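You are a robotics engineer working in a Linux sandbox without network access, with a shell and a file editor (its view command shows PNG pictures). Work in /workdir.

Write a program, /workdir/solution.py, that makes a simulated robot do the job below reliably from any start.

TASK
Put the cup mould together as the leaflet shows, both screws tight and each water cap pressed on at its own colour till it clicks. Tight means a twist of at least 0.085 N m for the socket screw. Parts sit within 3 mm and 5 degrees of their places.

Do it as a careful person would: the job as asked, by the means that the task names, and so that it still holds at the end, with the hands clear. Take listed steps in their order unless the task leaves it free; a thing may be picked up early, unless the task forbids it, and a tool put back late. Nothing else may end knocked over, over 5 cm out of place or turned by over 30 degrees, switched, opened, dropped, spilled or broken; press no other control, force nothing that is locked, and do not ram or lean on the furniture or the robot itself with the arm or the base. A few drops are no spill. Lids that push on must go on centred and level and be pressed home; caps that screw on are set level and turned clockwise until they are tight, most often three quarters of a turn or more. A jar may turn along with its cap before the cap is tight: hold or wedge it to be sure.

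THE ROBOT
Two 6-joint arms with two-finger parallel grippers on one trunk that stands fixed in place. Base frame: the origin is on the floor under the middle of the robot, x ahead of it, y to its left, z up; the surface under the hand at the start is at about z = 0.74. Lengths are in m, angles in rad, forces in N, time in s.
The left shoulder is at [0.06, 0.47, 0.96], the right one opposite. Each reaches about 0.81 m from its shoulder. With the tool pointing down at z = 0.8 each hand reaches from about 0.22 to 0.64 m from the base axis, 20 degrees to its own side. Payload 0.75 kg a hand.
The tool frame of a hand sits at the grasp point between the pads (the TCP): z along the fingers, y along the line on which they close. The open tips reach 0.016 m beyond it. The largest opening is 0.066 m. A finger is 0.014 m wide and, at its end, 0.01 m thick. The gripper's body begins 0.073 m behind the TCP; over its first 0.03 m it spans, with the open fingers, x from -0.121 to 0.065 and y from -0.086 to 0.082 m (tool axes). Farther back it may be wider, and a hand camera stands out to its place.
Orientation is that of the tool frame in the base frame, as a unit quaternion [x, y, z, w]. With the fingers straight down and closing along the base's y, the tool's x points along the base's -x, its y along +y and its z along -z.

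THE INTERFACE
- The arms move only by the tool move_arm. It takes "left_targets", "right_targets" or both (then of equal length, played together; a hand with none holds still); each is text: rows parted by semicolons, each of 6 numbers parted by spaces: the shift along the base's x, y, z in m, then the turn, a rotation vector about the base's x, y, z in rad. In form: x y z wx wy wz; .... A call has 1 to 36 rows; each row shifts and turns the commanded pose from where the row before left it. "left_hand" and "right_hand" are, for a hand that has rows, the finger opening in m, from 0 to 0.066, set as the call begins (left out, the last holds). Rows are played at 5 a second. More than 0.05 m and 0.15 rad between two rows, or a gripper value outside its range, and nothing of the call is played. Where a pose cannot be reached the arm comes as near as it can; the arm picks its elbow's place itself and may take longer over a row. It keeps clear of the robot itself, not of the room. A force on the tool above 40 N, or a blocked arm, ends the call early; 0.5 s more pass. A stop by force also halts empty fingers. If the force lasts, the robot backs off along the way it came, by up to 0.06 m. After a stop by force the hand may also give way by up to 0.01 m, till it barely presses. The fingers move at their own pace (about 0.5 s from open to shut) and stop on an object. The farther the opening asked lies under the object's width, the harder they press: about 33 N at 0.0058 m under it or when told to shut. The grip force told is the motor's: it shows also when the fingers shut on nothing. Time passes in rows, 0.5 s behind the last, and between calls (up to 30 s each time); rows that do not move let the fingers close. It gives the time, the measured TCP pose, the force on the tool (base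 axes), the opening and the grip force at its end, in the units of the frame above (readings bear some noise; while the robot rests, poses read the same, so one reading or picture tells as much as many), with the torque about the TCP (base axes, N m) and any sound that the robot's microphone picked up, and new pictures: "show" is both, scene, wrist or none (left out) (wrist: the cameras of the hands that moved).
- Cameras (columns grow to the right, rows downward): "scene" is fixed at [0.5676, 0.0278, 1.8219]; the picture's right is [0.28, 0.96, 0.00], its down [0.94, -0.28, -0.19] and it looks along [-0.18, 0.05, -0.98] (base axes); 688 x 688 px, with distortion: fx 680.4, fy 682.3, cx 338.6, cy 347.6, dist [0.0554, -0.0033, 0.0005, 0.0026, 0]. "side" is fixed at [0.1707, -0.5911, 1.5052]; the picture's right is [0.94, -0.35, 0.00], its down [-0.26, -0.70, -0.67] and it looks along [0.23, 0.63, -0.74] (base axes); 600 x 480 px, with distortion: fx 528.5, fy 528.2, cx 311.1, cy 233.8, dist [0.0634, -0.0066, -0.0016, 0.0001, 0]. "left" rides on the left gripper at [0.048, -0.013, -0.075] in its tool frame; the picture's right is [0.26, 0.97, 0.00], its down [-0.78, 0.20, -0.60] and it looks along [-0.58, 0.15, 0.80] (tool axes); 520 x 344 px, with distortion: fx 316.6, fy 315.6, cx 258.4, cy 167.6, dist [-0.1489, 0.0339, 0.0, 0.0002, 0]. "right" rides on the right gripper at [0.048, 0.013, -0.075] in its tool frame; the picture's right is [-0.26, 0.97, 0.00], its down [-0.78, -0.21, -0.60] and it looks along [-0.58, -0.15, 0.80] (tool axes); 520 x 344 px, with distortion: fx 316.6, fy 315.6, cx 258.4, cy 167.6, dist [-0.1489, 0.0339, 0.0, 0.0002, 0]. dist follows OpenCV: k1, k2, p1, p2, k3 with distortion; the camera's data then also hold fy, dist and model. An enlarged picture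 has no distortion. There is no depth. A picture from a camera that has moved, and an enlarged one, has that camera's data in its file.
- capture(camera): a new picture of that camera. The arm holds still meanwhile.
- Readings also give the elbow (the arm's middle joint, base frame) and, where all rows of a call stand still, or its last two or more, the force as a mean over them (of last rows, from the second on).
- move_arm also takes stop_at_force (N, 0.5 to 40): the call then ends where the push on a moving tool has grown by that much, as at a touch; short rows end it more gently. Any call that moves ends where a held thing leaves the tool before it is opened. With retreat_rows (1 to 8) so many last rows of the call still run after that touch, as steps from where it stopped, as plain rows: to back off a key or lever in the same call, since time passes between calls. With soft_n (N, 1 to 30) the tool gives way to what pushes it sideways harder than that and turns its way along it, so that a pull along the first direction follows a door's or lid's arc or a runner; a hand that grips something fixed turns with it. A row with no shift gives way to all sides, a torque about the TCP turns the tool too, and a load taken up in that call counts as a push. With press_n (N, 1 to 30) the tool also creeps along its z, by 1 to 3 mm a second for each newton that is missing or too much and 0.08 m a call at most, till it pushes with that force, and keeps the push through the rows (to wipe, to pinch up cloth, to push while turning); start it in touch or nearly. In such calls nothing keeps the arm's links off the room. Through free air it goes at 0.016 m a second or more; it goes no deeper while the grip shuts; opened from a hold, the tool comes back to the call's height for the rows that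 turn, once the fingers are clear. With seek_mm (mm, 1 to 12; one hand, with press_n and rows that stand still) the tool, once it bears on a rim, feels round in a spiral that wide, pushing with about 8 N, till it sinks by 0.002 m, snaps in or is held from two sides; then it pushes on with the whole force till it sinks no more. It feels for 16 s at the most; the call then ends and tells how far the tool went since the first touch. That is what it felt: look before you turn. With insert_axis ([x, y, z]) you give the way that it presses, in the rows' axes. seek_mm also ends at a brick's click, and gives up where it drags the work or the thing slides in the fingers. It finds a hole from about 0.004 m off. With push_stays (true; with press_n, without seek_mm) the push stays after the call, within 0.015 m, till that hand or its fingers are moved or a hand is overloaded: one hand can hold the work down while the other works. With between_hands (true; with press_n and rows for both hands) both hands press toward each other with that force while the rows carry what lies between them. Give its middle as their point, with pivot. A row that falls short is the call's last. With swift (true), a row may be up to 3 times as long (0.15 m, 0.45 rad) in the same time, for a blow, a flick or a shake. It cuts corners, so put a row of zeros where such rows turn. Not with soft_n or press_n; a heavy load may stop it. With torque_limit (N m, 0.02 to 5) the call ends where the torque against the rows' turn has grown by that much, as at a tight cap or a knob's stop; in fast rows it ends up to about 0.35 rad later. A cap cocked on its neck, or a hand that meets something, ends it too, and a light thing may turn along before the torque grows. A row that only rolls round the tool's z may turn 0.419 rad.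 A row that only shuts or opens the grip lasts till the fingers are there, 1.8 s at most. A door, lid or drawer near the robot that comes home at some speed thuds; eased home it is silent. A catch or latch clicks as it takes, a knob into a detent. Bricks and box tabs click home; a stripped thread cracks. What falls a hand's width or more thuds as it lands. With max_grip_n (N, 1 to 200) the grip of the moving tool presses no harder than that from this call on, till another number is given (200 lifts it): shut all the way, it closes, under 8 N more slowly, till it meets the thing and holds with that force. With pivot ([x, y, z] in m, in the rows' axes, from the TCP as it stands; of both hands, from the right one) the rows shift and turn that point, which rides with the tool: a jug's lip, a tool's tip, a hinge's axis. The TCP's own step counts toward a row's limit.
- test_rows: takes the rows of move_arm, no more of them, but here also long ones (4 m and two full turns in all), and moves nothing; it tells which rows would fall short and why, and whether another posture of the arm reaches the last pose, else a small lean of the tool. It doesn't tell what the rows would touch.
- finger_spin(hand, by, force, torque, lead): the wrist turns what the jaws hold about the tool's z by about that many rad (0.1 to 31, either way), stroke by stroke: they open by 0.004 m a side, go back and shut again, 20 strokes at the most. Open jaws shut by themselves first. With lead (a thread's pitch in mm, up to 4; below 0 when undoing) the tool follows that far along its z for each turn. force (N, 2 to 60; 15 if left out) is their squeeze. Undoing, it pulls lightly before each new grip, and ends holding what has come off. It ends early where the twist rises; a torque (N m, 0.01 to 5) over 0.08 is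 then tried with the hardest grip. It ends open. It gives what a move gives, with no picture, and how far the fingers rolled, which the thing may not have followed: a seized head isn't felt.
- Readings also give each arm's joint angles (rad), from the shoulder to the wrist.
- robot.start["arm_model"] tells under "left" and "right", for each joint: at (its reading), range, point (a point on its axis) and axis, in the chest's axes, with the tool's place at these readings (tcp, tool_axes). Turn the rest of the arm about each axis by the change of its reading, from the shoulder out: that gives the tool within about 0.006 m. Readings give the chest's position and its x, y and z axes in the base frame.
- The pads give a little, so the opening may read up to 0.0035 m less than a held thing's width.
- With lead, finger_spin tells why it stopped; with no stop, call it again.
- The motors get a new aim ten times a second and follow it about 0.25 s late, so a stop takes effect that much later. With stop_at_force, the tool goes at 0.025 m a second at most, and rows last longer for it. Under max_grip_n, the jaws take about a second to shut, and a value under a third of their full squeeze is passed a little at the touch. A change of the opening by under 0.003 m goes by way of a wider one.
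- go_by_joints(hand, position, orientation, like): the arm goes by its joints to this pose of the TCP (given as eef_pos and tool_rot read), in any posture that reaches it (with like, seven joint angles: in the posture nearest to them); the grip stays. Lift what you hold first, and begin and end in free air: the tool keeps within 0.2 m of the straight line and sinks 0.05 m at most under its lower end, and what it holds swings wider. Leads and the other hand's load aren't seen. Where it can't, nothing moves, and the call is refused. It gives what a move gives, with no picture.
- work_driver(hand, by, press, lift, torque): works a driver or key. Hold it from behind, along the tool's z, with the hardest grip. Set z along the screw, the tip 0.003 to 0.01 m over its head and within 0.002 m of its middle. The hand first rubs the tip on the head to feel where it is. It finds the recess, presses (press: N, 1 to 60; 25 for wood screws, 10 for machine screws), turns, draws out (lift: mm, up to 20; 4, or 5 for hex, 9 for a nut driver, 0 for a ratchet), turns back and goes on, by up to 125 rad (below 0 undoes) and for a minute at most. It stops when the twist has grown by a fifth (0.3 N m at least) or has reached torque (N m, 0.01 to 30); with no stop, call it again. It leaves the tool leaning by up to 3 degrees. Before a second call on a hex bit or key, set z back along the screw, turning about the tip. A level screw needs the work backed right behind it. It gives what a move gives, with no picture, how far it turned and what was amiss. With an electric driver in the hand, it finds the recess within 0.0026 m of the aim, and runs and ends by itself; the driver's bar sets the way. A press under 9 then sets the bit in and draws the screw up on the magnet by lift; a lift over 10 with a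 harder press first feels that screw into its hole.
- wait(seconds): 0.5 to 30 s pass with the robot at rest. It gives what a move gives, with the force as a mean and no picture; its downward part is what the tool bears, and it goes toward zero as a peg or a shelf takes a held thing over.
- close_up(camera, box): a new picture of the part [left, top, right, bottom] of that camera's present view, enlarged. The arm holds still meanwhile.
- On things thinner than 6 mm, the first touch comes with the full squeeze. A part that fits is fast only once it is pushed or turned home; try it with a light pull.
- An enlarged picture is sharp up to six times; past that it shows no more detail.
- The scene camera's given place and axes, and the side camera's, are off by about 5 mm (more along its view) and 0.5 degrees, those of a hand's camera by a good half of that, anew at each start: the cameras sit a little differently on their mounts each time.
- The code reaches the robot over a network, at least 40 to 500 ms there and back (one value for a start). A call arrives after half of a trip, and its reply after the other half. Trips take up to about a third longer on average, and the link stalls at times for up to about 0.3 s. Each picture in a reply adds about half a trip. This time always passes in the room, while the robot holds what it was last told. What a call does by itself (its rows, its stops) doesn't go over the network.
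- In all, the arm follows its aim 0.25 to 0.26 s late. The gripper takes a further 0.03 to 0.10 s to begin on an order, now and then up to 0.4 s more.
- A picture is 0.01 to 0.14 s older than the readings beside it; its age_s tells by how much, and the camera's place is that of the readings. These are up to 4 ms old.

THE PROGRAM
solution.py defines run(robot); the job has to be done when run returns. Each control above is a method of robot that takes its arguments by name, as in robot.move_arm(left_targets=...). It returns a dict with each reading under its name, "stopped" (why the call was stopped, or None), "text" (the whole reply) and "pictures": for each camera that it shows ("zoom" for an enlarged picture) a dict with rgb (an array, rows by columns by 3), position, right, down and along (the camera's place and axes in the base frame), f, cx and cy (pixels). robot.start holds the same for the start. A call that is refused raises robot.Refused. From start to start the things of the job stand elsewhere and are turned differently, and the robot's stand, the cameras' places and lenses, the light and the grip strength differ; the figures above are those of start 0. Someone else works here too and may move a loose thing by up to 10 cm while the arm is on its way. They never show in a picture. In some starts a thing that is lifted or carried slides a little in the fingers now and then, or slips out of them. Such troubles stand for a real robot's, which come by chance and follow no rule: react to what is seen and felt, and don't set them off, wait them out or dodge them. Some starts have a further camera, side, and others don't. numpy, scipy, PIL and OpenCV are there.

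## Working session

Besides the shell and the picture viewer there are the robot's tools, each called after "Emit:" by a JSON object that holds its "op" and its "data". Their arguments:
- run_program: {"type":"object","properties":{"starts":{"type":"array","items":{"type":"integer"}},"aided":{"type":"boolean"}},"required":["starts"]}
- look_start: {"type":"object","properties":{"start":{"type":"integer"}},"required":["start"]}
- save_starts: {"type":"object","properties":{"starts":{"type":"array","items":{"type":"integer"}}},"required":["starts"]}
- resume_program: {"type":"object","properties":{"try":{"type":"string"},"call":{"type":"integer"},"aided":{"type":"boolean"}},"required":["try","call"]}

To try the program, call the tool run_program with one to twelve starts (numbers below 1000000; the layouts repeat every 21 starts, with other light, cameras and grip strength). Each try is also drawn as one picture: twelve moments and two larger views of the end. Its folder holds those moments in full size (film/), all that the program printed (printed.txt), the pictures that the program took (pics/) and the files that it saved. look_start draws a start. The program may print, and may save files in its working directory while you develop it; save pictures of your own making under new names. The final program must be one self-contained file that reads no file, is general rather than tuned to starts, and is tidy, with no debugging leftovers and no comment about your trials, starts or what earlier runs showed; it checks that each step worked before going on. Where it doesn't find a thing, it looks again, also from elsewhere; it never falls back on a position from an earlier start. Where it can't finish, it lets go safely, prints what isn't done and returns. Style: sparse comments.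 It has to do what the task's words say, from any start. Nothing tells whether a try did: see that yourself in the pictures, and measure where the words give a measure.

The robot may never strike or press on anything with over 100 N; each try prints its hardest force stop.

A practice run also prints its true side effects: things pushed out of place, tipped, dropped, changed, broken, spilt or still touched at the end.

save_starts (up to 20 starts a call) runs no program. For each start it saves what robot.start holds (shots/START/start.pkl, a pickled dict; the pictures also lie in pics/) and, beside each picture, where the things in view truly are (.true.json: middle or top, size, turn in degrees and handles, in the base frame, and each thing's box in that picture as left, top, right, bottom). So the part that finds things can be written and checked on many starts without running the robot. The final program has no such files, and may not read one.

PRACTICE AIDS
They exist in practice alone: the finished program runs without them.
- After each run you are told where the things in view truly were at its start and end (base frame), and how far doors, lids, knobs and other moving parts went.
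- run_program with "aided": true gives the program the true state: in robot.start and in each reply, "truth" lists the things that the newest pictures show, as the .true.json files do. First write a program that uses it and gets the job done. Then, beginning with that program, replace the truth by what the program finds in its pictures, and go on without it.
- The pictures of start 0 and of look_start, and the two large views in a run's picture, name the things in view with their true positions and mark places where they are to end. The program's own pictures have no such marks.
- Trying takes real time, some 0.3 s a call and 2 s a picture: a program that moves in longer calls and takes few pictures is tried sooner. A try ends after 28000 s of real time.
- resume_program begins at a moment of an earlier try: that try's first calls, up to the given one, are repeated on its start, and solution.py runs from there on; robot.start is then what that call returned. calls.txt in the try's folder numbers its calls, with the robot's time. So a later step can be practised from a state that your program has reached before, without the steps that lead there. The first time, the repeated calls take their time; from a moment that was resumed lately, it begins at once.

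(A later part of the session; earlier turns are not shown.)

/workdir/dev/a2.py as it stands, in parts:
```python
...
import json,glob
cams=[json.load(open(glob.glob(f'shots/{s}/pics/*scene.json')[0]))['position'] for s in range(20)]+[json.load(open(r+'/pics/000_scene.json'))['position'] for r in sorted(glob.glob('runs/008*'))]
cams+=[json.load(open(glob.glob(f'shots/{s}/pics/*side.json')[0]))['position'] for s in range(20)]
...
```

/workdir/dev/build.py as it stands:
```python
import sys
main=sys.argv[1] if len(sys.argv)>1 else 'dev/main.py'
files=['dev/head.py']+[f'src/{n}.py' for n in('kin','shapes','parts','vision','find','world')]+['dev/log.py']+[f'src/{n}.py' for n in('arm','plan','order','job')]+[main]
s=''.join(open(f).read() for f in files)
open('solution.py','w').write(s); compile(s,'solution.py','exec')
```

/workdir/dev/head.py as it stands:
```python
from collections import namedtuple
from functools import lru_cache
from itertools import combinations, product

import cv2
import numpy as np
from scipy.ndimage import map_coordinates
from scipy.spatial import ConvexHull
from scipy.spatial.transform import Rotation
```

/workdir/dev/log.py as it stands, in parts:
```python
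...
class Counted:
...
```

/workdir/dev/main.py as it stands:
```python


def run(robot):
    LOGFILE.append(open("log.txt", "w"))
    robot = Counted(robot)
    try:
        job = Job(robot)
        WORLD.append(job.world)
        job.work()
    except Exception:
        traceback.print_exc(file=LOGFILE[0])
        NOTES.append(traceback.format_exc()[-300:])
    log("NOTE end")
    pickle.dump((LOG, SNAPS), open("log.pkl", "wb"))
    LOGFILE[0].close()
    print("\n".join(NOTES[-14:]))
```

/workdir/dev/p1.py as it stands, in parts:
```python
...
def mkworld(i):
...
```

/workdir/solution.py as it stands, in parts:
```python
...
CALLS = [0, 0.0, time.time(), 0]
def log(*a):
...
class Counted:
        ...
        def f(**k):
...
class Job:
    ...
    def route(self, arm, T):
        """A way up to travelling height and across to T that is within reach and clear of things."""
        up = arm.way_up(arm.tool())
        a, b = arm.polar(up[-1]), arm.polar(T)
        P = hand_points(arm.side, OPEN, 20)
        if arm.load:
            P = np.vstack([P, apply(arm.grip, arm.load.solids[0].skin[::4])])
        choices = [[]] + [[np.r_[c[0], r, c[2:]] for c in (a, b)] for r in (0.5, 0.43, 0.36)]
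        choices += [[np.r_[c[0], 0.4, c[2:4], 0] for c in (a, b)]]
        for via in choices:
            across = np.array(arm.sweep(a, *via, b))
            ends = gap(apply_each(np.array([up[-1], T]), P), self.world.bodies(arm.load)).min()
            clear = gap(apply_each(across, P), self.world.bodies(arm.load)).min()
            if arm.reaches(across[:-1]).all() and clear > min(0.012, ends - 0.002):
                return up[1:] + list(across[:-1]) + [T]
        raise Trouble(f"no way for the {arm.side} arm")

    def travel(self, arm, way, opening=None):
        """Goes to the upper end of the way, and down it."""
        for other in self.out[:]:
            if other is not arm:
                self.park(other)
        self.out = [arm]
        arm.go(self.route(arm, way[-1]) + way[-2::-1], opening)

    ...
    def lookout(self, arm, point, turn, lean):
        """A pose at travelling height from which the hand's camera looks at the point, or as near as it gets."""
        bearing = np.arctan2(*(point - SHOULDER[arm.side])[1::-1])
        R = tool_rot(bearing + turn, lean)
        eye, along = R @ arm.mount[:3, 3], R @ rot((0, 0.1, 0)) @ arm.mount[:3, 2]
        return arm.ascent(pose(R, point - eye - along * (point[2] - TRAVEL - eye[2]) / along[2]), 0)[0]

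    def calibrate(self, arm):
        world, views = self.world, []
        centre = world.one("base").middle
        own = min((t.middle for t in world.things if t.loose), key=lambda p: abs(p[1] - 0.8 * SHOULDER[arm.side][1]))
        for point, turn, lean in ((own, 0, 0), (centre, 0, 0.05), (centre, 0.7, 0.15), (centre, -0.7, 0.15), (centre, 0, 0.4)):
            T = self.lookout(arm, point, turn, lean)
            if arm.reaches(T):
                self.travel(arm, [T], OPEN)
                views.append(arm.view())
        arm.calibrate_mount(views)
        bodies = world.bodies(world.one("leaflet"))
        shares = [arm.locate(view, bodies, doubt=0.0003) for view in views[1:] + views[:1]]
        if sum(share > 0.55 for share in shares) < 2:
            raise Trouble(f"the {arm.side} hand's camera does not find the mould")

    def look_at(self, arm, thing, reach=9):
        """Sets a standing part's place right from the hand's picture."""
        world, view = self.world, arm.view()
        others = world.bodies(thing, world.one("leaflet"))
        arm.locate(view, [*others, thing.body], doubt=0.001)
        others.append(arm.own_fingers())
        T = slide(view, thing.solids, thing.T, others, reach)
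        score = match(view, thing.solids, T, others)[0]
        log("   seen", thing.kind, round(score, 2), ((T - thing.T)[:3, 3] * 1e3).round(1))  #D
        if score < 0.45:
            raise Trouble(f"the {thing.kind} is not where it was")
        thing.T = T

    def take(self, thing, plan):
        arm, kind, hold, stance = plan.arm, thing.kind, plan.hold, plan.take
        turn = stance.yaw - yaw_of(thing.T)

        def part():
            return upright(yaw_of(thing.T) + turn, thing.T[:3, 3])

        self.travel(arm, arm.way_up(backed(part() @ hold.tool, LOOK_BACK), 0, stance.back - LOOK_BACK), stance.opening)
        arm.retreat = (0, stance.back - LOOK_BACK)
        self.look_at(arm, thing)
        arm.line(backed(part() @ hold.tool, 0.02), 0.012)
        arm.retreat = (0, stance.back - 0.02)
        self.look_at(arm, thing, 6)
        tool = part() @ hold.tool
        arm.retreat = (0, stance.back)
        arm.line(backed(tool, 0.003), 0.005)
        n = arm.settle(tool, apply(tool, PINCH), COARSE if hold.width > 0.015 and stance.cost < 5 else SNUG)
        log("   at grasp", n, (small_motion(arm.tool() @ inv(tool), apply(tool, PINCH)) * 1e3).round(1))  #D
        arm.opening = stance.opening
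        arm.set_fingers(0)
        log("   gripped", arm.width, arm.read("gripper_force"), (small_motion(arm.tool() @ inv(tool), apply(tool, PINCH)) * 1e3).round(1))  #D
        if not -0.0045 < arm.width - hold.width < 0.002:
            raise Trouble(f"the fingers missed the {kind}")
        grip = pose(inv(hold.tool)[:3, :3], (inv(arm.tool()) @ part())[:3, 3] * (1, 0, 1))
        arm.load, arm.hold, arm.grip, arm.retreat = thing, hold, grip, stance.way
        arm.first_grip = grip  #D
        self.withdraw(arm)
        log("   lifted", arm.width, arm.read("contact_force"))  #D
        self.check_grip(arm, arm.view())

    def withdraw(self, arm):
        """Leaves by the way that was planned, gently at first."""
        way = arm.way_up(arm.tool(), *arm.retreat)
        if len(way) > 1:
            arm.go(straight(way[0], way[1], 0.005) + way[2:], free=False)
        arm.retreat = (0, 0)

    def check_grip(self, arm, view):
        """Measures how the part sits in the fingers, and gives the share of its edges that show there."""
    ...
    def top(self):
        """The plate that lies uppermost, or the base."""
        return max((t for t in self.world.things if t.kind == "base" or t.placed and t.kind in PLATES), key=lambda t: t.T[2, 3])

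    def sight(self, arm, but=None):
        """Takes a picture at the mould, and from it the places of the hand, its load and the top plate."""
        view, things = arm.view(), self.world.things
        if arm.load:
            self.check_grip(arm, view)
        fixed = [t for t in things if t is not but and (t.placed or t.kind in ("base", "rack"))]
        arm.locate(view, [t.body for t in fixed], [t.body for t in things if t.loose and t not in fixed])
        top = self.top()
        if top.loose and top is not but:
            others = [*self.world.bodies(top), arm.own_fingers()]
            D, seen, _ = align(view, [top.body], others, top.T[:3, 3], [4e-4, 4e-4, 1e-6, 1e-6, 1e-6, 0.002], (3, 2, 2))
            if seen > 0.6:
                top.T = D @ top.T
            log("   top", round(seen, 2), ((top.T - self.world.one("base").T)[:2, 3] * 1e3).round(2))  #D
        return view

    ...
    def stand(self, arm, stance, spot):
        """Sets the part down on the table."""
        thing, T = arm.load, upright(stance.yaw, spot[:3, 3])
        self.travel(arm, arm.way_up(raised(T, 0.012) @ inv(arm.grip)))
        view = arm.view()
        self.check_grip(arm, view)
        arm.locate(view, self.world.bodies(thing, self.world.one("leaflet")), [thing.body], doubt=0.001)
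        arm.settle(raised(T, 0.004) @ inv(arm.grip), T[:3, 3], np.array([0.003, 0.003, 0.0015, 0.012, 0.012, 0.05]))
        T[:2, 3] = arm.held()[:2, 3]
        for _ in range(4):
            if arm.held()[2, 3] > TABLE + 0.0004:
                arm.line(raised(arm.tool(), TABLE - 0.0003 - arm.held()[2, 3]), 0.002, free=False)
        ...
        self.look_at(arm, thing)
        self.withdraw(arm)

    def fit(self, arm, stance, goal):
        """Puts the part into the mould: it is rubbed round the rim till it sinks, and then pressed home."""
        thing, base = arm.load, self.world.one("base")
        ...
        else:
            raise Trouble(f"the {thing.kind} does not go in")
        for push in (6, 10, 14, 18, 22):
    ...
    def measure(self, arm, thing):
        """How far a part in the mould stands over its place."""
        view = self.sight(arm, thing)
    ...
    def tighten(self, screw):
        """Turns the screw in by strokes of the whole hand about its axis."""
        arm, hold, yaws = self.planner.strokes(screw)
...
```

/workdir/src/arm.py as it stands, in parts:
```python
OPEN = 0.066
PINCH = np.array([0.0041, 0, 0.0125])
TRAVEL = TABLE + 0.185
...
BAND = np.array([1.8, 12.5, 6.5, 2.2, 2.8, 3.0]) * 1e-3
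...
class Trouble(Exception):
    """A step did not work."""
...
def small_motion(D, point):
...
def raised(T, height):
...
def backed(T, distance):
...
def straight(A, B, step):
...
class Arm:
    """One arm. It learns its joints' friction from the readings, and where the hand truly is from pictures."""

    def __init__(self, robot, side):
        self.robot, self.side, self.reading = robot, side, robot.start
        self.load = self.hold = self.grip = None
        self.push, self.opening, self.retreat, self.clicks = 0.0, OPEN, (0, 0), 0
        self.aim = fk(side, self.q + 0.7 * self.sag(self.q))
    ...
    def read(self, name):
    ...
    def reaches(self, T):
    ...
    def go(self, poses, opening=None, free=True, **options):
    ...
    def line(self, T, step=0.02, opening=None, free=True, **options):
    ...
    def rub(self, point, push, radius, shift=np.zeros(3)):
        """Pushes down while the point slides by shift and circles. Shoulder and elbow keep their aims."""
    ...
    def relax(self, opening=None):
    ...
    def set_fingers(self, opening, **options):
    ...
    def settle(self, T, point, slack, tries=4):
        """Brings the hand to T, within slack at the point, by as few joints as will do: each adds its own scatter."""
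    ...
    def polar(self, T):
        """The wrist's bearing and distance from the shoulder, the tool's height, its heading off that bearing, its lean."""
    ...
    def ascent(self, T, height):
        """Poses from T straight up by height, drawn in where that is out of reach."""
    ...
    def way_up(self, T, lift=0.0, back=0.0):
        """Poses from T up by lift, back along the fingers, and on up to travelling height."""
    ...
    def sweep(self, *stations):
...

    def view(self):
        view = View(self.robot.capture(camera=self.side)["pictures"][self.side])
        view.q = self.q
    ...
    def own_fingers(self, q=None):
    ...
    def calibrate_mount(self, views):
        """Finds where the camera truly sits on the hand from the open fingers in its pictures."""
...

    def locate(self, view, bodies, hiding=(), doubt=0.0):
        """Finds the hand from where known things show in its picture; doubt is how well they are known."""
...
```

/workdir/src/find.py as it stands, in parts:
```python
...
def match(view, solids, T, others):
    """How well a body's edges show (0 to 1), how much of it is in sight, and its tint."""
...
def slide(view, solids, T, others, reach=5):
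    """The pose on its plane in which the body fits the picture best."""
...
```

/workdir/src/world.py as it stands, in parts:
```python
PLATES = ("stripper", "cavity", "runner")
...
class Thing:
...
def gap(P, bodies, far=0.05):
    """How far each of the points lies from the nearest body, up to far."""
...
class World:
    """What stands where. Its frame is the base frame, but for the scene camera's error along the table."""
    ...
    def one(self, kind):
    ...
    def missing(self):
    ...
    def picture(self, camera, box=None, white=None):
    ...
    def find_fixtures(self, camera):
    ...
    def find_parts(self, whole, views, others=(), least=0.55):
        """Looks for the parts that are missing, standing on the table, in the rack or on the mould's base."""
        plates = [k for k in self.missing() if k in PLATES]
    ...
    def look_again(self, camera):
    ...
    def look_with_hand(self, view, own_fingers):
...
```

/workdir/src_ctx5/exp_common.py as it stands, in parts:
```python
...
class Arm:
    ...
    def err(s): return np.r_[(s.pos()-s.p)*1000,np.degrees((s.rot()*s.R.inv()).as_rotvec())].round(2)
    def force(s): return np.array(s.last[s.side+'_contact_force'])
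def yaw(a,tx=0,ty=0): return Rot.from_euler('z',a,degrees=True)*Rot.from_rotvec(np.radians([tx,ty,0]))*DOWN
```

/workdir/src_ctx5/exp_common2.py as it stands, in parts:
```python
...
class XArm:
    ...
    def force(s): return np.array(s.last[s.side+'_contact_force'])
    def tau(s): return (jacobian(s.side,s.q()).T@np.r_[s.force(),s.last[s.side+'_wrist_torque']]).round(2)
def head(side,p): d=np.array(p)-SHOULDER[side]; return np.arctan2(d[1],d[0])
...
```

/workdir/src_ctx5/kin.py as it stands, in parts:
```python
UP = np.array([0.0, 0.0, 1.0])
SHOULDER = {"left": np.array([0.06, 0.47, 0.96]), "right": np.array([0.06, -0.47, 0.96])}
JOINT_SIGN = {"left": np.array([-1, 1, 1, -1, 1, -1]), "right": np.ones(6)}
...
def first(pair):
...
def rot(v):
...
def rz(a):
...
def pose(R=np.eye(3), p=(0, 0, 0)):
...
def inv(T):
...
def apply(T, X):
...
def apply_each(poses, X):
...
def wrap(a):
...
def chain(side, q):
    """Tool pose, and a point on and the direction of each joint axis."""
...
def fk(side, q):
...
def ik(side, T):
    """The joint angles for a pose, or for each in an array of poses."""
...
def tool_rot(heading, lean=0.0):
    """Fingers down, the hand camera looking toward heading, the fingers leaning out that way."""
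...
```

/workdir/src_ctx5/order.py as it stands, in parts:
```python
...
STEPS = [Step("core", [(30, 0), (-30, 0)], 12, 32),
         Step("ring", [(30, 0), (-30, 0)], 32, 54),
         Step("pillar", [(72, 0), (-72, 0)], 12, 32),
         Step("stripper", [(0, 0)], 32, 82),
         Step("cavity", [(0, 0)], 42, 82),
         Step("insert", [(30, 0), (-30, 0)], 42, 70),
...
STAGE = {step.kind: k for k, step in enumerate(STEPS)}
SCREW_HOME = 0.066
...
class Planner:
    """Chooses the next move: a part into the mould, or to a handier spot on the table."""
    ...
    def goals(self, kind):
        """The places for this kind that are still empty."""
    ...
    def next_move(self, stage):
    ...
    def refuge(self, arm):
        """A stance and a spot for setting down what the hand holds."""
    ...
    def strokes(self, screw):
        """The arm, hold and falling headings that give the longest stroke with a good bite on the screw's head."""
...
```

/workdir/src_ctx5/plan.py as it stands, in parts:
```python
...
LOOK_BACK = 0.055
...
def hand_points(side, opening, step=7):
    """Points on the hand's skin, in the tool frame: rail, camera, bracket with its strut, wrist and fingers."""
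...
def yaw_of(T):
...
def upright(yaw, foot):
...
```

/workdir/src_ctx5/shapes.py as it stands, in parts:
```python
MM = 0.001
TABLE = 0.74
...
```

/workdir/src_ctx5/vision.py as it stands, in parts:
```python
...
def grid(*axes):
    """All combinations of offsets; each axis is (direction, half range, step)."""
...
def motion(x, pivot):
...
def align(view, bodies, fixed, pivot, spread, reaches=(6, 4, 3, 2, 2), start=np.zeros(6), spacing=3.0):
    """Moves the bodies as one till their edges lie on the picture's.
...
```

```bash
cd /workdir; cat > src/job.py <<'E'


COARSE = np.array([0.002, 0.002, 0.001, 0.03, 0.03, 0.03])
SNUG = np.array([0.001, 0.001, 0.0008, 0.02, 0.02, 0.03])
FINE = np.array([0.0005, 0.0005, 0.0015, 0.012, 0.012, 0.05])
PARKING = (0.92, 1.5, -1.4)
THREAD_TURNS, PITCH = 4, 0.001


class Job:
    def __init__(self, robot):
        self.robot = robot
        self.world = World(robot)
        self.arms = [Arm(robot, side) for side in ("left", "right")]
        self.out = list(self.arms)
        self.planner = self.wanted = None
        self.tight = []

    def clearance(self, arm, poses):
        P = hand_points(arm.side, OPEN, 20)
        if arm.load:
            P = np.vstack([P, apply(arm.grip, arm.load.solids[0].skin[::4])])
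        return gap(apply_each(np.array(poses), P), self.world.bodies(arm.load)).min()

    def route(self, arm, T):
        """A way up to travelling height and across to T that is within reach and clear of things."""
        up = arm.way_up(arm.tool())
        a, b = arm.polar(up[-1]), arm.polar(T)
        choices = [[]] + [[np.r_[c[0], r, c[2:]] for c in (a, b)] for r in (0.5, 0.43, 0.36)]
        choices += [[np.r_[c[0], 0.4, c[2:4], 0] for c in (a, b)]]
        least = min(0.012, self.clearance(arm, [up[-1], T]) - 0.002)
        for via in choices:
            across = np.array(arm.sweep(a, *via, b))
            if arm.reaches(across[:-1]).all() and self.clearance(arm, across) > least:
                return up[1:] + list(across[:-1]) + [T]
        raise Trouble(f"no way for the {arm.side} arm")

    def travel(self, arm, way, opening=None):
        """Goes to the upper end of the way, and down it."""
        for other in self.out[:]:
            if other is not arm:
                self.park(other)
        self.out = [arm]
        arm.go(self.route(arm, way[-1]) + way[-2::-1], opening)

    def park(self, arm, bearing=PARKING[0]):
        arm.go(self.route(arm, arm.folded(bearing)))
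        self.out = [a for a in self.out if a is not arm] + [arm] * (bearing < 0)

    def clear_view(self):
        """Parks each arm where it hides least of the table from the scene camera."""
        eye = np.array(self.robot.start["pictures"]["scene"]["position"])
        for arm in sorted(self.arms, key=lambda a: a not in self.out):
            bearing = min(PARKING, key=lambda b: arm.shadow(arm.folded(b), eye) + 0.02 * PARKING.index(b))
            if arm in self.out or bearing != PARKING[0]:
                self.park(arm, bearing)

    def lookout(self, arm, point, turn, lean):
        """A pose at travelling height from which the hand's camera looks at the point, or as near as it gets."""
        bearing = np.arctan2(*(point - SHOULDER[arm.side])[1::-1])
        R = tool_rot(bearing + turn, lean)
        eye, along = R @ arm.mount[:3, 3], R @ rot((0, 0.1, 0)) @ arm.mount[:3, 2]
        return arm.ascent(pose(R, point - eye - along * (point[2] - TRAVEL - eye[2]) / along[2]), 0)[0]

    def calibrate(self, arm):
        world, views = self.world, []
        centre = world.one("base").middle
        own = min((t.middle for t in world.things if t.loose), key=lambda p: abs(p[1] - 0.8 * SHOULDER[arm.side][1]))
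        for point, turn, lean in ((own, 0, 0), (centre, 0, 0.05), (centre, 0.7, 0.15), (centre, -0.7, 0.15), (centre, 0, 0.4)):
            T = self.lookout(arm, point, turn, lean)
            if arm.reaches(T):
                self.travel(arm, [T], OPEN)
                views.append(arm.view())
        arm.calibrate_mount(views)
        bodies = world.bodies(world.one("leaflet"))
        shares = [arm.locate(view, bodies, doubt=0.0003) for view in views[1:] + views[:1]]
        if sum(share > 0.55 for share in shares) < 2:
            raise Trouble(f"the {arm.side} hand's camera does not find the mould")
        for view in views:
            view.T = arm.tool(view.q) @ arm.mount
            world.look_with_hand(view, arm.own_fingers(view.q))

    def look_round(self, point, turn=0.0):
        """Looks at what stands round the point with a hand's camera."""
        options = []
        for arm, lean in product(self.arms, (0.3, 0.5, 0.7, 0.9)):
            T = self.lookout(arm, point, turn, lean)
            if arm.reaches(T) and self.clearance(arm, [T]) > 0.02:
                x, y, z = apply(inv(T @ arm.mount), point)
                options.append((np.hypot(x / z, y / z + 0.1) + 0.2 * lean + 0.2 * (arm not in self.out), arm, T))
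        if options:
            _, arm, T = min(options, key=first)
            self.travel(arm, [T], OPEN)
            view = arm.view()
            arm.locate(view, self.world.bodies(self.world.one("leaflet")), doubt=0.001)
            self.world.look_with_hand(view, arm.own_fingers())

    def search(self, last=None):
        """Looks for the missing parts: where one was last, then from the scene camera, then all over the table."""
        if last is not None:
            for turn in (0, 0.8, -0.8):
                if self.world.missing():
                    self.look_round(np.r_[last[:2], TABLE], turn)
            if self.world.missing():
                self.clear_view()
                self.world.look_again("scene")
        for k, y in enumerate(np.arange(-0.45, 0.5, 0.18)):
            for x in (0.33, 0.5, 0.65)[::(-1) ** k]:
                if self.world.missing():
                    self.look_round(np.array([x, y, TABLE]))

    def look_at(self, arm, thing, reach=9):
        """Sets a standing part's place right from the hand's picture."""
        world, view = self.world, arm.view()
        others = world.bodies(thing, world.one("leaflet"))
        arm.locate(view, [*others, thing.body], doubt=0.001)
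        others.append(arm.own_fingers())
        T = slide(view, thing.solids, thing.T, others, reach)
        score = match(view, thing.solids, T, others)[0]
        log("   seen", thing.kind, round(score, 2), ((T - thing.T)[:3, 3] * 1e3).round(1))  #D
        if score < 0.36:
            raise Trouble(f"the {thing.kind} is not where it was")
        thing.T = T

    def take(self, thing, plan):
        arm, kind, hold, stance = plan.arm, thing.kind, plan.hold, plan.take
        turn = stance.yaw - yaw_of(thing.T)

        def part():
            return upright(yaw_of(thing.T) + turn, thing.T[:3, 3])

        self.travel(arm, arm.way_up(backed(part() @ hold.tool, LOOK_BACK), 0, stance.back - LOOK_BACK), stance.opening)
        arm.retreat = (0, stance.back - LOOK_BACK)
        self.look_at(arm, thing)
        arm.line(backed(part() @ hold.tool, 0.02), 0.012)
        arm.retreat = (0, stance.back - 0.02)
        self.look_at(arm, thing, 6)
        tool = part() @ hold.tool
        arm.retreat = (0, stance.back)
        arm.line(backed(tool, 0.003), 0.005)
        n = arm.settle(tool, apply(tool, PINCH), COARSE if hold.width > 0.015 and stance.cost < 5 else SNUG)
        log("   at grasp", n, (small_motion(arm.tool() @ inv(tool), apply(tool, PINCH)) * 1e3).round(1))  #D
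        arm.opening = stance.opening
        arm.set_fingers(0)
        log("   gripped", arm.width, arm.read("gripper_force"), (small_motion(arm.tool() @ inv(tool), apply(tool, PINCH)) * 1e3).round(1))  #D
        if not -0.0045 < arm.width - hold.width < 0.002:
            raise Trouble(f"the fingers missed the {kind}")
        grip = pose(inv(hold.tool)[:3, :3], (inv(arm.tool()) @ part())[:3, 3] * (1, 0, 1))
        arm.load, arm.hold, arm.grip, arm.retreat, arm.shown = thing, hold, grip, stance.way, 1.0
        arm.first_grip = grip  #D
        self.withdraw(arm)
        log("   lifted", arm.width, arm.read("contact_force"))  #D
        arm.check_grip(arm.view())

    def withdraw(self, arm):
        """Leaves by the way that was planned, gently at first."""
        way = arm.way_up(arm.tool(), *arm.retreat)
        if len(way) > 1:
            gentle = [T for A, B in zip(way, way[1:3]) for T in straight(A, B, 0.005)]
            arm.go(gentle + way[3:], free=False)
        arm.retreat = (0, 0)

    def top(self):
        """The plate that lies uppermost, or the base."""
        return max((t for t in self.world.things if t.kind == "base" or t.placed and t.kind in PLATES), key=lambda t: t.T[2, 3])

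    def sight(self, arm, but=None):
        """Takes a picture at the mould, and from it the places of the hand, its load and the top plate."""
        view, things = arm.view(), self.world.things
        if arm.load:
            arm.check_grip(view)
        fixed = [t for t in things if t is not but and (t.placed or t.kind in ("base", "rack"))]
        arm.locate(view, [t.body for t in fixed], [t.body for t in things if t.loose and t not in fixed])
        top = self.top()
        if top.loose and top is not but:
            others = [*self.world.bodies(top), arm.own_fingers()]
            D, seen, _ = align(view, [top.body], others, top.T[:3, 3], [4e-4, 4e-4, 1e-6, 1e-6, 1e-6, 0.002], (3, 2, 2))
            if seen > 0.6:
                top.T = D @ top.T
            log("   top", round(seen, 2), ((top.T - self.world.one("base").T)[:2, 3] * 1e3).round(2))  #D
        return view

    def off(self, arm, goal):  #D
        x = small_motion(inv(goal) @ arm.held(), np.zeros(3))  #D
        return np.r_[x[:3] * 1e3, np.degrees(x[3:])].round(2)  #D

    def let_go(self, arm, stance, T):
        arm.load.T, arm.load, arm.retreat = T, None, (0, stance.back)
        arm.relax()
        arm.set_fingers(stance.opening)
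        arm.line(backed(arm.tool(), 0.04), 0.008, free=False)
        arm.retreat = (0, stance.back - 0.04)

    def stand(self, arm, stance, spot):
        """Sets the part down on the table."""
        thing, T = arm.load, upright(stance.yaw, spot[:3, 3])

        def look():
            view = arm.view()
            arm.check_grip(view)
            arm.locate(view, self.world.bodies(thing, self.world.one("leaflet")), [thing.body], doubt=0.001)

        self.travel(arm, arm.way_up(raised(T, 0.016) @ inv(arm.grip)))
        look()
        for _ in range(4):
            arm.settle(raised(T, 0.004) @ inv(arm.grip), T[:3, 3], np.array([0.003, 0.003, 0.0015, 0.012, 0.012, 0.05]))
            T[:2, 3] = arm.held()[:2, 3]
            for _ in range(4):
                if arm.held()[2, 3] > TABLE + 0.0004:
                    arm.line(raised(arm.tool(), TABLE - 0.0003 - arm.held()[2, 3]), 0.002, free=False)
                    log("   lowered", self.off(arm, T), arm.read("contact_force"))  #D
            look()
            log("   standing", self.off(arm, T))  #D
            if arm.held()[2, 3] < TABLE + 0.002 and arm.held()[2, 2] > np.cos(0.04):
                break
        self.let_go(arm, stance, upright(yaw_of(arm.held()), [*arm.held()[:2, 3], TABLE]))
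        self.look_at(arm, thing)
        self.withdraw(arm)

    def fit(self, arm, stance, goal):
        """Puts the part into the mould: it is rubbed round the rim till it sinks, and then pressed home."""
        thing, base = arm.load, self.world.one("base")
        step, plate, cap = STEPS[STAGE[thing.kind]], thing.kind in PLATES, "cap" in thing.kind
        rim = (step.rim - step.foot) * MM
        host = base if plate or cap else self.top()
        half_turns = round((yaw_of(host.T) - yaw_of(base.T)) / np.pi)
        level = upright(yaw_of(base.T) + np.pi * half_turns, [*base.T[:2, 3], host.T[2, 3]])
        seat = inv(level) @ upright(stance.yaw, goal[:3, 3])
        slack = FINE * (1, 1, 1, 1, 1, 0.12) * 1.5 if plate else FINE
        clicks = arm.clicks

        def at(height):
            return raised(host.T @ seat, height) @ inv(arm.grip)

        def off():
            return (arm.held() - host.T @ seat)[:3, 3]

        def height():
            return off()[2] + 0.05 * plate * abs(arm.held()[2, 0])

        def press_home():
            for push in (6, 10, 14, 18, 22, 26) if cap else (6, 9, 12, 15):
                before = np.inf
                while 0.001 < off()[2] < before - 0.003:
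                    before = off()[2]
                    arm.line(at(max(before - 0.011, 0)), 0.003, free=False)
                    log("   down", self.off(arm, host.T @ seat), arm.read("contact_force"))  #D
                arm.rub(arm.held()[:3, 3], push, 0.00012 * min(push - 6, 6))
                log("   pressed", push, self.off(arm, host.T @ seat), arm.read("contact_force"))  #D
                self.sight(arm)
                log("   sits", self.off(arm, host.T @ seat))  #D
                if arm.clicks > clicks if cap else height() < 0.0015 + 0.0001 * (push - 6):
                    return True
            return cap and height() < 0.002

        self.travel(arm, arm.way_up(at(max(stance.way[0], rim + 0.014))))
        self.sight(arm)
        arm.retreat, anew = (stance.way[0], 0), True
        for attempt in range(12):
            if anew:
                arm.line(at(rim + 0.006), 0.005, free=attempt == 0)
                self.sight(arm)
                log("   hover", self.off(arm, host.T @ seat))  #D
                arm.settle(at(rim + 0.004), goal[:3, 3] + rim * UP, slack, 2)
                log("   ready", self.off(arm, host.T @ seat))  #D
                arm.line(at(rim - 0.0005), 0.002, free=False)
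                log("   touch", self.off(arm, host.T @ seat), arm.read("contact_force"))  #D
            arm.rub(arm.held()[:3, 3], 6 + attempt % 3, 0.001 + 0.0004 * min(attempt, 6), -off() * (1, 1, 0))
            log("   rubbed", self.off(arm, host.T @ seat), arm.read("contact_force"))  #D
            self.sight(arm)
            log("   now at", self.off(arm, host.T @ seat))  #D
            entered = height() < rim - 0.004 and np.hypot(*off()[:2]) < 0.007
            if entered and press_home():
                break
            anew = entered or attempt % 3 == 2 or arm.held()[2, 2] < np.cos(0.035)
        else:
            raise Trouble(f"the {thing.kind} does not go in")
        log("NOTE slow fit", thing.kind, attempt) if attempt > 2 else 0  #D
        self.let_go(arm, stance, host.T @ seat)
        thing.placed = True
        self.measure(arm, thing)
        self.withdraw(arm)

    def measure(self, arm, thing):
        """How far a part in the mould stands over its place."""
        view = self.sight(arm, thing)
        others = [*self.world.bodies(thing), arm.own_fingers()]
        D, share, C = align(view, [thing.body], others, thing.T[:3, 3], [0.0005, 0.0005, 0.004, 0.01, 0.01, 0.005], (12, 8, 6, 4, 3, 2, 2))
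        log("   placed", thing.kind, round(share, 2), (small_motion(D, thing.T[:3, 3]) * 1e3).round(1))  #D
        if share < 0.3:
            thing.placed = False
            raise Trouble(f"the {thing.kind} is not in its place")
        return small_motion(D, thing.T[:3, 3])[2]

    def tighten(self, screw):
        """Turns the screw in by strokes of the whole hand about its axis."""
        arm, hold, yaws = self.planner.strokes(screw)
        log("tighten", arm.side, np.degrees(hold.lean), np.degrees(yaws[[0, -1]]), hold.tool[:3, 3])  #D
        plate = self.top()
        seat, opening = (inv(plate.T) @ screw.T)[:, 3], hold.openings[0]

        def at(yaw, height=0.0):
            screw.T[:2, 3] = (plate.T @ seat)[:2]
            return upright(yaw, [*screw.T[:2, 3], TABLE + SCREW_HOME + height]) @ hold.tool

        def stroke(yaws, push, **limit):
            """One stroke, with the fingertips resting on the plate. Gives whether it ended by the limit, or None."""
            self.sight(arm, screw)
            arm.line(at(yaws[0], 0.003), 0.005)
            arm.settle(at(yaws[0], 0.002), screw.middle, SNUG * (1, 1, 1.5, 1, 1, 2), 2)
            arm.rub(screw.middle, 4, 0)
            log("   rests", (small_motion(arm.tool() @ inv(at(yaws[0])), screw.middle) * 1e3).round(1), arm.read("contact_force"))  #D
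            arm.set_fingers(0)
            log("   shut", arm.width, arm.read("gripper_force"), arm.read("wrist_torque"), (small_motion(arm.tool() @ inv(at(yaws[0])), screw.middle) * 1e3).round(1))  #D
            result = None
            if 0.0065 < arm.width < 0.0108:
                height = (arm.tool() - at(yaws[0]))[2, 3]
                try:
                    arm.go([at(yaw, height) for yaw in yaws[1:]], free=False, push=push, **limit)
                    result = False
                except Stop as stop:
                    result = True if "torque" in str(stop) or "twist" in str(stop) else None
            turned = wrap(yaw_of(arm.tool() @ inv(at(yaws[0]))) + 2.5) - 2.5
            log("   turned", limit, push, result, np.degrees(turned).round(), arm.width, arm.read("contact_force"), arm.read("wrist_torque"), (small_motion(arm.tool() @ inv(at(yaws[0] + turned)), screw.middle) * 1e3).round(1))  #D
            arm.set_fingers(opening)
            arm.go([at(yaw, 0.016) for yaw in np.linspace(yaws[0] + turned, yaws[0], 2 + int(abs(turned) / 0.14))[[0, 0] + list(range(2 + int(abs(turned) / 0.14)))]])
            return result

        self.travel(arm, arm.way_up(at(yaws[0], 0.02)), opening)
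        arm.opening, arm.retreat = opening, (0.02, 0)
        turned = 0.0
        for _ in range(50):
            if turned > 2 * np.pi * THREAD_TURNS * 1.02:
                break
            screw.T[2, 3] = TABLE + SCREW_HOME + PITCH * max(THREAD_TURNS - turned / 2 / np.pi, 0)
            if stroke(yaws, 2) is not None:
                turned += yaws[0] - yaws[-1]
        middle = max(len(yaws) // 2 - 3, 0)
        results = []
        for push, limit in product((0, 3), (0.06, 0.085, 0.11, 0.135, 0.16)):
            results.append(stroke(yaws[middle:middle + 7], push, torque_limit=limit))
        log("NOTE screw", arm.read("gripper_force"), np.degrees(hold.lean).round(), results)  #D
        self.measure(arm, screw)
        self.tight.append(screw)
        self.withdraw(arm)

    def free_hands(self):
        """Takes the hands away from the work, setting down what they still hold."""
        for arm in self.out[:]:
            if arm.load and arm.width < arm.hold.width - 0.0055:
                arm.load.T, arm.load = arm.held(), None
            if not arm.load:
                arm.relax(max(arm.opening, arm.width))
            self.withdraw(arm)
            if arm.load:
                self.stand(arm, *self.planner.refuge(arm))
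                self.wanted = None

    def recover(self):
        self.free_hands()
        if self.wanted and not self.wanted.placed:
            self.world.things.remove(self.wanted)
            self.search(self.wanted.middle)
        self.wanted = None

    def carry_out(self, move):
        log(move.thing.kind, move.plan.arm.side, np.degrees(move.plan.hold.lean).round(), [np.round(np.hstack(s), 3) for s in move.plan[3:]], move.thing.T[:3, 3], move.goal[:3, 3], move.final)  #D
        self.wanted = move.thing
        self.take(move.thing, move.plan)
        (self.fit if move.final else self.stand)(move.plan.arm, move.plan.put, move.goal)
        self.wanted = None

    def slack_screws(self):
        return [t for t in self.world.things if t.kind == "screw" and t.placed and t not in self.tight]

    def assemble(self):
        for stage, step in enumerate(STEPS):
            troubles = []
            while self.planner.goals(step.kind) or self.slack_screws():
                try:
                    if troubles and troubles[-1]:
                        troubles[-1] = None
                        self.recover()
                    if self.planner.goals(step.kind):
                        self.carry_out(self.planner.next_move(stage))
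                    else:
                        self.tighten(self.slack_screws()[0])
                except Trouble as trouble:
                    log("TROUBLE", trouble)  #D
                    troubles.append(trouble)
                    if len(troubles) > 5:
                        raise

    def prepare(self):
        self.clear_view()
        self.world.find_parts(*self.world.find_fixtures("scene"))
        log("missing", self.world.missing())  #D
        for arm in self.arms:
            self.calibrate(arm)
        self.search()
        self.planner = Planner(self.world, self.arms)

    def work(self):
        try:
            self.prepare()
            self.assemble()
        except Trouble as trouble:
            log("NOTE gave up:", trouble)
            self.free_hands()
        for arm in self.out[:]:
            self.park(arm)
E
python3 - <<'E'
def sub(path, old, new):
    s=open(path).read(); assert s.count(old)==1, (path, old, s.count(old))
    open(path,'w').write(s.replace(old,new))
sub('/workdir/src/arm.py','''    def view(self):
''','''    def folded(self, bearing):
        """A resting pose near the shoulder; the bearing counts outward."""
        bearing *= np.sign(SHOULDER[self.side][1])
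        return pose(tool_rot(bearing), SHOULDER[self.side] + rz(bearing) @ (0.26, 0, 0.02))

    def shadow(self, T, eye):
        """The share of the table that the arm, with its hand at T, hides from the eye."""
        joints = chain(self.side, ik(self.side, T))[1]
        P = np.vstack([np.linspace(a, b, 8) for a, b in zip(joints[1:4], [*joints[2:4], T[:3, 3]])])
        rays = grid((X, 0.24, 0.02), (Y, 0.5, 0.02)) + (0.48, 0, TABLE) - eye
        misses = np.linalg.norm(np.cross(rays[:, None], P - eye), axis=2).min(1) / np.linalg.norm(rays, axis=1)
        return np.mean(misses < 0.07)

    def view(self):
''')
sub('/workdir/src/arm.py','''    def locate(self''','''    def check_grip(self, view):
        """Measures how the part sits in the fingers; if it shows worse than before, it may have slid."""
        thing, tool = self.load, self.tool()
        if self.width < self.hold.width - 0.0055:
            raise Trouble(f"the {thing.kind} has slipped from the fingers")
        held, pinch, across = tool @ self.grip, apply(tool, PINCH), tool[:3, 1]
        up = held[:3, 2]
        ahead = np.cross(across, up)
        shifts = [0.0008 * ahead, 0.0001 * across, 0.0006 * up]
        turns = [0.002 * ahead, 0.015 * across, (0.003 if thing.kind in PLATES else 1e-6) * up]
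        spread = np.array([np.r_[s, 0, 0, 0] for s in shifts] + [np.r_[0, 0, 0, t] for t in turns]).T

        def fit(reaches, rise=0.0, tilt=0.0):
            T = motion(np.r_[rise * up, tilt * across], pinch) @ held
            D, share, _ = align(view, [(thing.solids, T)], [self.own_fingers()], pinch, spread, reaches, spacing=2.0)
            return share, D @ T

        share, T = fit((3, 2, 2))
        if share < min(self.shown - 0.06, 0.8) or share < 0.55:
            starts = [(rise, 0) for rise in np.arange(0.006, -0.02, -0.003)] + [(0, tilt) for tilt in (-0.14, -0.07, 0.07, 0.14)]
            other = max((fit((8, 6, 4, 3, 2, 2), *start) for start in starts), key=first)
            log("   wide", round(share, 2), round(other[0], 2), (small_motion(other[1] @ inv(held), pinch) * 1e3).round(1))  #D
            if other[0] > share + 0.06:
                share, T = other
        thing.T, self.grip, self.shown = T, inv(tool) @ T, share
        x = small_motion(inv(self.first_grip) @ self.grip, np.zeros(3))  #D
        log("   in hand", round(share, 2), (x[:3] * 1e3).round(2), np.degrees(x[3:]).round(2))  #D

    def locate(self''')
sub('/workdir/src/arm.py','''        self.load = self.hold = self.grip = None
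''','''        self.load = self.hold = self.grip = self.shown = None
''')
E
cat dev/h11.py; cat dev/p1.py
```

```text
exec(open('dev/geo.py').read())
import time
ims=[]
oacc=World.accept
def acc(self,views,guesses,least,others=()):
    n=len(self.things); oacc(self,views,guesses,least,others)
    if VERB: print('  ',[(t.kind,round(self.score(clearest(views,t.middle),t,self.bodies(t)),2),apply(inv(self.one('base').T),t.T[:3,3]).round(3).tolist()) for t in self.things[n:]])
World.accept=acc; VERB=len(sys.argv)>1
for i in ([int(a) for a in sys.argv[1:]] or (21,23,26,29,31,33)):
    t0=time.time(); d=pickle.load(open(f'runs/008_start{i}/d.pkl','rb')); w=FakeWorld(d)
    whole,tiles=w.find_fixtures('scene'); t1=time.time(); w.find_parts(whole,tiles)
    print(i,w.missing(),compare(w,i),w.red_side,round(t1-t0),round(time.time()-t1))
    pickle.dump([(t.kind,t.T) for t in w.things],open(f'my/w{i}.pkl','wb'))
    D=inv(true_base(i))
    for k,T in truth(i):
        if min(np.linalg.norm((inv(w.one('base').T)@t.T-D@T)[:3,3]) for t in w.things if t.kind==k)>.003:
            U=w.one('base').T@D@T; t=clearest(tiles,U[:3,3]); print('  miss',k,(D@T)[:3,3],w.try_fit(tiles,k,U)[0],match(t,SHAPES[k],U,[]),w.has_room(k,U),cell_search(t,SHAPES[k],U,.02)[0]); ims.append(draw(t,w.bodies(),2,(t.project(U[:3,3]),150)))
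    for t in w.things:
        if t.loose and t.kind!='red cap' and min([np.linalg.norm((inv(w.one('base').T)@t.T-D@T)[:3,3]) for k,T in truth(i) if t.kind==k]+[9])>.003:
            v=clearest(tiles,t.middle); print('  false',t.kind,apply(inv(w.one('base').T),t.T[:3,3]),match(v,t.solids,t.T,w.bodies(t))); ims.append(draw(v,w.bodies(),2,(v.project(t.middle),150)))
if ims:
    ims+=[ims[0]*0]*(-len(ims)%4); cv2.imwrite('my/z.png',np.vstack([np.hstack(ims[i:i+4]) for i in range(0,len(ims),4)])[...,::-1])
exec(open('dev/geo.py').read())
import time
class R: pass
LEAF=pickle.load(open('my/leaf.pkl','rb'))
def mkworld(i):
    w=World(None); B=true_base(i); w.things=[Thing('base',B),Thing('rack',B@RACK_BEHIND),Thing('key',B@pose(p=(.24,.135,0))),Thing('leaflet',LEAF[i][0] if i not in (4,11,13) else B@pose(p=(0,.27,0)))]
    w.things+=[Thing(k,T) for k,T in truth(i)]
    if i not in (4,11,13) and w.has_room('red cap',LEAF[i][1]): w.things.append(Thing('red cap',LEAF[i][1]))
    return w
def mkarms(i):
    r=R(); r.start=pickle.load(open(f'shots/{i}/start.pkl','rb')); return [Arm(r,s) for s in('left','right')]
if __name__=='__main__' and sys.argv[0].endswith('p1.py'):
  for i in map(int,sys.argv[1:]):
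    arms=mkarms(i); w=mkworld(i); w.red_side=1; B=w.one('base').T; t0=time.time(); out=[]; P=Planner(w,arms)
    for stage,step in enumerate(STEPS):
        n=0
        while P.goals(step.kind) and P.waiting(step.kind) and n<6:
            n+=1
            try: m=P.next_move(stage)
            except Trouble as e:
                t=P.waiting(step.kind)[0]; out.append(f'FAIL {e} {(inv(B)@t.T)[:2,3]*1e3}'); t.T=P.goals(step.kind)[0]; t.placed=True; continue
            p=m.plan
            if p.cost>14 or not m.final: out.append(f'{m.thing.kind}:{p.arm.side[0]}{np.degrees(p.hold.lean):.0f}/{p.take.cost:.0f}/{p.put.cost:.0f}'+(f'{p.take.way}' if p.take.way[1] else '')+(f'b{p.take.back}' if p.take.back>.06 else '')+('' if m.final else f'@{stage}{((inv(B)@m.thing.T)[:2,3]*1e3).round()}->{((inv(B)@m.goal)[:2,3]*1e3).round()}')+('WEB' if p.hold.cost>29 else ''))
            m.thing.T=m.goal; m.thing.placed=m.final
    print(i,B[:2,3].round(2),' '.join(out),round(time.time()-t0),flush=True)
```

```bash
cd /workdir; export OMP_NUM_THREADS=1 OPENBLAS_NUM_THREADS=1; python3 - <<'E'
def sub(path, old, new):
    s=open(path).read(); assert s.count(old)==1, (path, old, s.count(old))
    open(path,'w').write(s.replace(old,new))
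J='/workdir/src/job.py'
sub(J,'''            arm.line(at(yaws[0], 0.003), 0.005)
            arm.settle(at(yaws[0], 0.002), screw.middle, SNUG * (1, 1, 1.5, 1, 1, 2), 2)
            arm.rub(screw.middle, 4, 0)
''','''            arm.line(at(yaws[0], 0.005), 0.005)
            arm.line(at(yaws[0], -0.0005), 0.002, free=False)
            arm.rub(screw.middle, 3, 0)
''')
sub(J,'''            arm.go([at(yaw, 0.016) for yaw in np.linspace(yaws[0] + turned, yaws[0], 2 + int(abs(turned) / 0.14))[[0, 0] + list(range(2 + int(abs(turned) / 0.14)))]])
''','''            arm.line(raised(arm.tool(), 0.014), 0.007, free=False)
            arm.go([at(yaw, 0.014) for yaw in np.linspace(yaws[0] + turned, yaws[0], 2 + int(abs(turned) / 0.14))])
''')
sub(J,'''        arm.opening = stance.opening
        arm.set_fingers(0)''','''        arm.set_fingers(0)''')
sub(J,'''        arm.retreat = (0, stance.back - LOOK_BACK)
''','''        arm.opening, arm.retreat = stance.opening, (0, stance.back - LOOK_BACK)
''')
E
cat > dev/mock.py <<'E'
# dry run of the job's logic: ideal arms, no real vision
import sys
exec(open('dev/p1.py').read().split("if __name__")[0]); exec(open('src/job.py').read())
GIVE=GIVE*0; BAND=BAND*1e-3
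def align(view,bodies,fixed,pivot,spread,*a,**k): return np.eye(4),0.9,np.eye(6)*1e-8
def match(*a): return 0.8,1.0,(0,0)
Arm.locate=lambda *a,**k:0.9
Arm.calibrate_mount=lambda *a:None
Arm.learn_friction=lambda *a:None
orub=Arm.rub
def rub(s,point,push,radius,shift=np.zeros(3)):
    orub(s,point,push,radius,shift)
    if s.load and radius>=0.001: s.line(raised(s.tool(),-0.006))
Arm.rub=rub
otake=Job.take
def take(s,thing,plan): s.robot.robot.w=plan.hold.width; otake(s,thing,plan)
Job.take=take
class Mock:
    Refused=RuntimeError
    def __init__(s,i,fails=()):
        s.start=pickle.load(open(f'shots/{i}/start.pkl','rb')); s.r=dict(s.start); s.r['text']=''; s.n=0; s.fails=fails; s.w=0.01
        s.aim={a:fk(a,np.delete(s.r[a+'_joint angles'],2)*JOINT_SIGN[a]) for a in('left','right')}
    def move_arm(s,**k):
        s.r=dict(s.r); s.n+=1; s.r['stopped']=None; s.r['pictures']={}
        for a in s.aim:
            if a+'_targets' in k:
                rows=k[a+'_targets'].split(';'); assert len(rows)<=36
                for row in rows:
                    x=np.array(row.split(),float); assert np.linalg.norm(x[:3])<=.05 and np.linalg.norm(x[3:])<=.15
                    s.aim[a]=motion(x,s.aim[a][:3,3])@s.aim[a]
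                s.r['t']+=len(rows)*.2+.5
                s.r[a+'_joint angles']=np.insert(ik(a,s.aim[a])*JOINT_SIGN[a],2,0)
                if a+'_hand' in k:
                    o=k[a+'_hand']; s.r[a+'_gripper_width']=o if o else (0.009 if 'tighten' in [f.name for f in traceback.extract_stack()] else s.w-.001)
                if k.get('torque_limit',9)<.12: s.r['stopped']='torque'
                if s.n in s.fails: s.r['stopped']='mock'; s.r[a+'_gripper_width']=0 if s.n%2 else s.r[a+'_gripper_width']
        return s.r
    def capture(s,camera): return {'pictures':{camera:s.start['pictures'][camera]}}
    def close_up(s,camera,box): return {'pictures':{'zoom':s.start['pictures'][camera]}}
i=int(sys.argv[1]); LOGFILE.append(open('my/mock.txt','w'))
robot=Counted(Mock(i,[int(a) for a in sys.argv[2:]])); job=Job(robot); WORLD.append(job.world); W0=mkworld(i)
def ff(s,camera): s.things=[Thing(t.kind,t.T) for t in W0.things]; s.red_side=1; return None,None
World.find_fixtures=ff
count=[0]
def fp(s,*a,**k):
    count[0]+=1
    if count[0]%6==0:
        for kind in s.missing():
            s.things.append(Thing(kind,next(t.T for t in W0.things if t.kind==kind and all(np.abs(u.T-t.T).max()>1e-3 for u in s.things if u.kind==kind))))
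World.find_parts=fp
job.work(); print('\n'.join(NOTES)); print(CALLS)
E
time python3 dev/mock.py 6 60 141 222
```

```text
[89 p29 158s 8r] TROUBLE the left arm was stopped: mock
[203 p62 322s 14r] TROUBLE the left arm was stopped: mock
[328 p106 499s 17r] TROUBLE the left arm was stopped: mock
[642 p168 945s 25r] NOTE screw 0.1 0.0 [True, True, True, False, False, True, True, True, False, False]
[852 p192 1249s 26r] NOTE screw 0.1 15.0 [True, True, True, False, False, True, True, True, False, False]
[979, 1433.7999999999965, 1797858274.8859406, 235]
real	0m29.183s
user	0m24.424s
sys	0m4.650s
```

```bash
cd /workdir && ls && wc -l src/*.py dev/head.py dev/log.py dev/main.py && python3 dev/build.py && wc -l solution.py
```

```text
dev
my
pics
runs
shots
solution.py
src
src_ctx4
src_ctx5
start0
   342 src/arm.py
    31 src/exp_common.py
    33 src/exp_common2.py
   120 src/find.py
   411 src/job.py
    98 src/kin.py
   173 src/order.py
    49 src/parts.py
   222 src/plan.py
   139 src/shapes.py
   177 src/vision.py
   231 src/world.py
     9 dev/head.py
    36 dev/log.py
    16 dev/main.py
  2087 total
2023 solution.py
```

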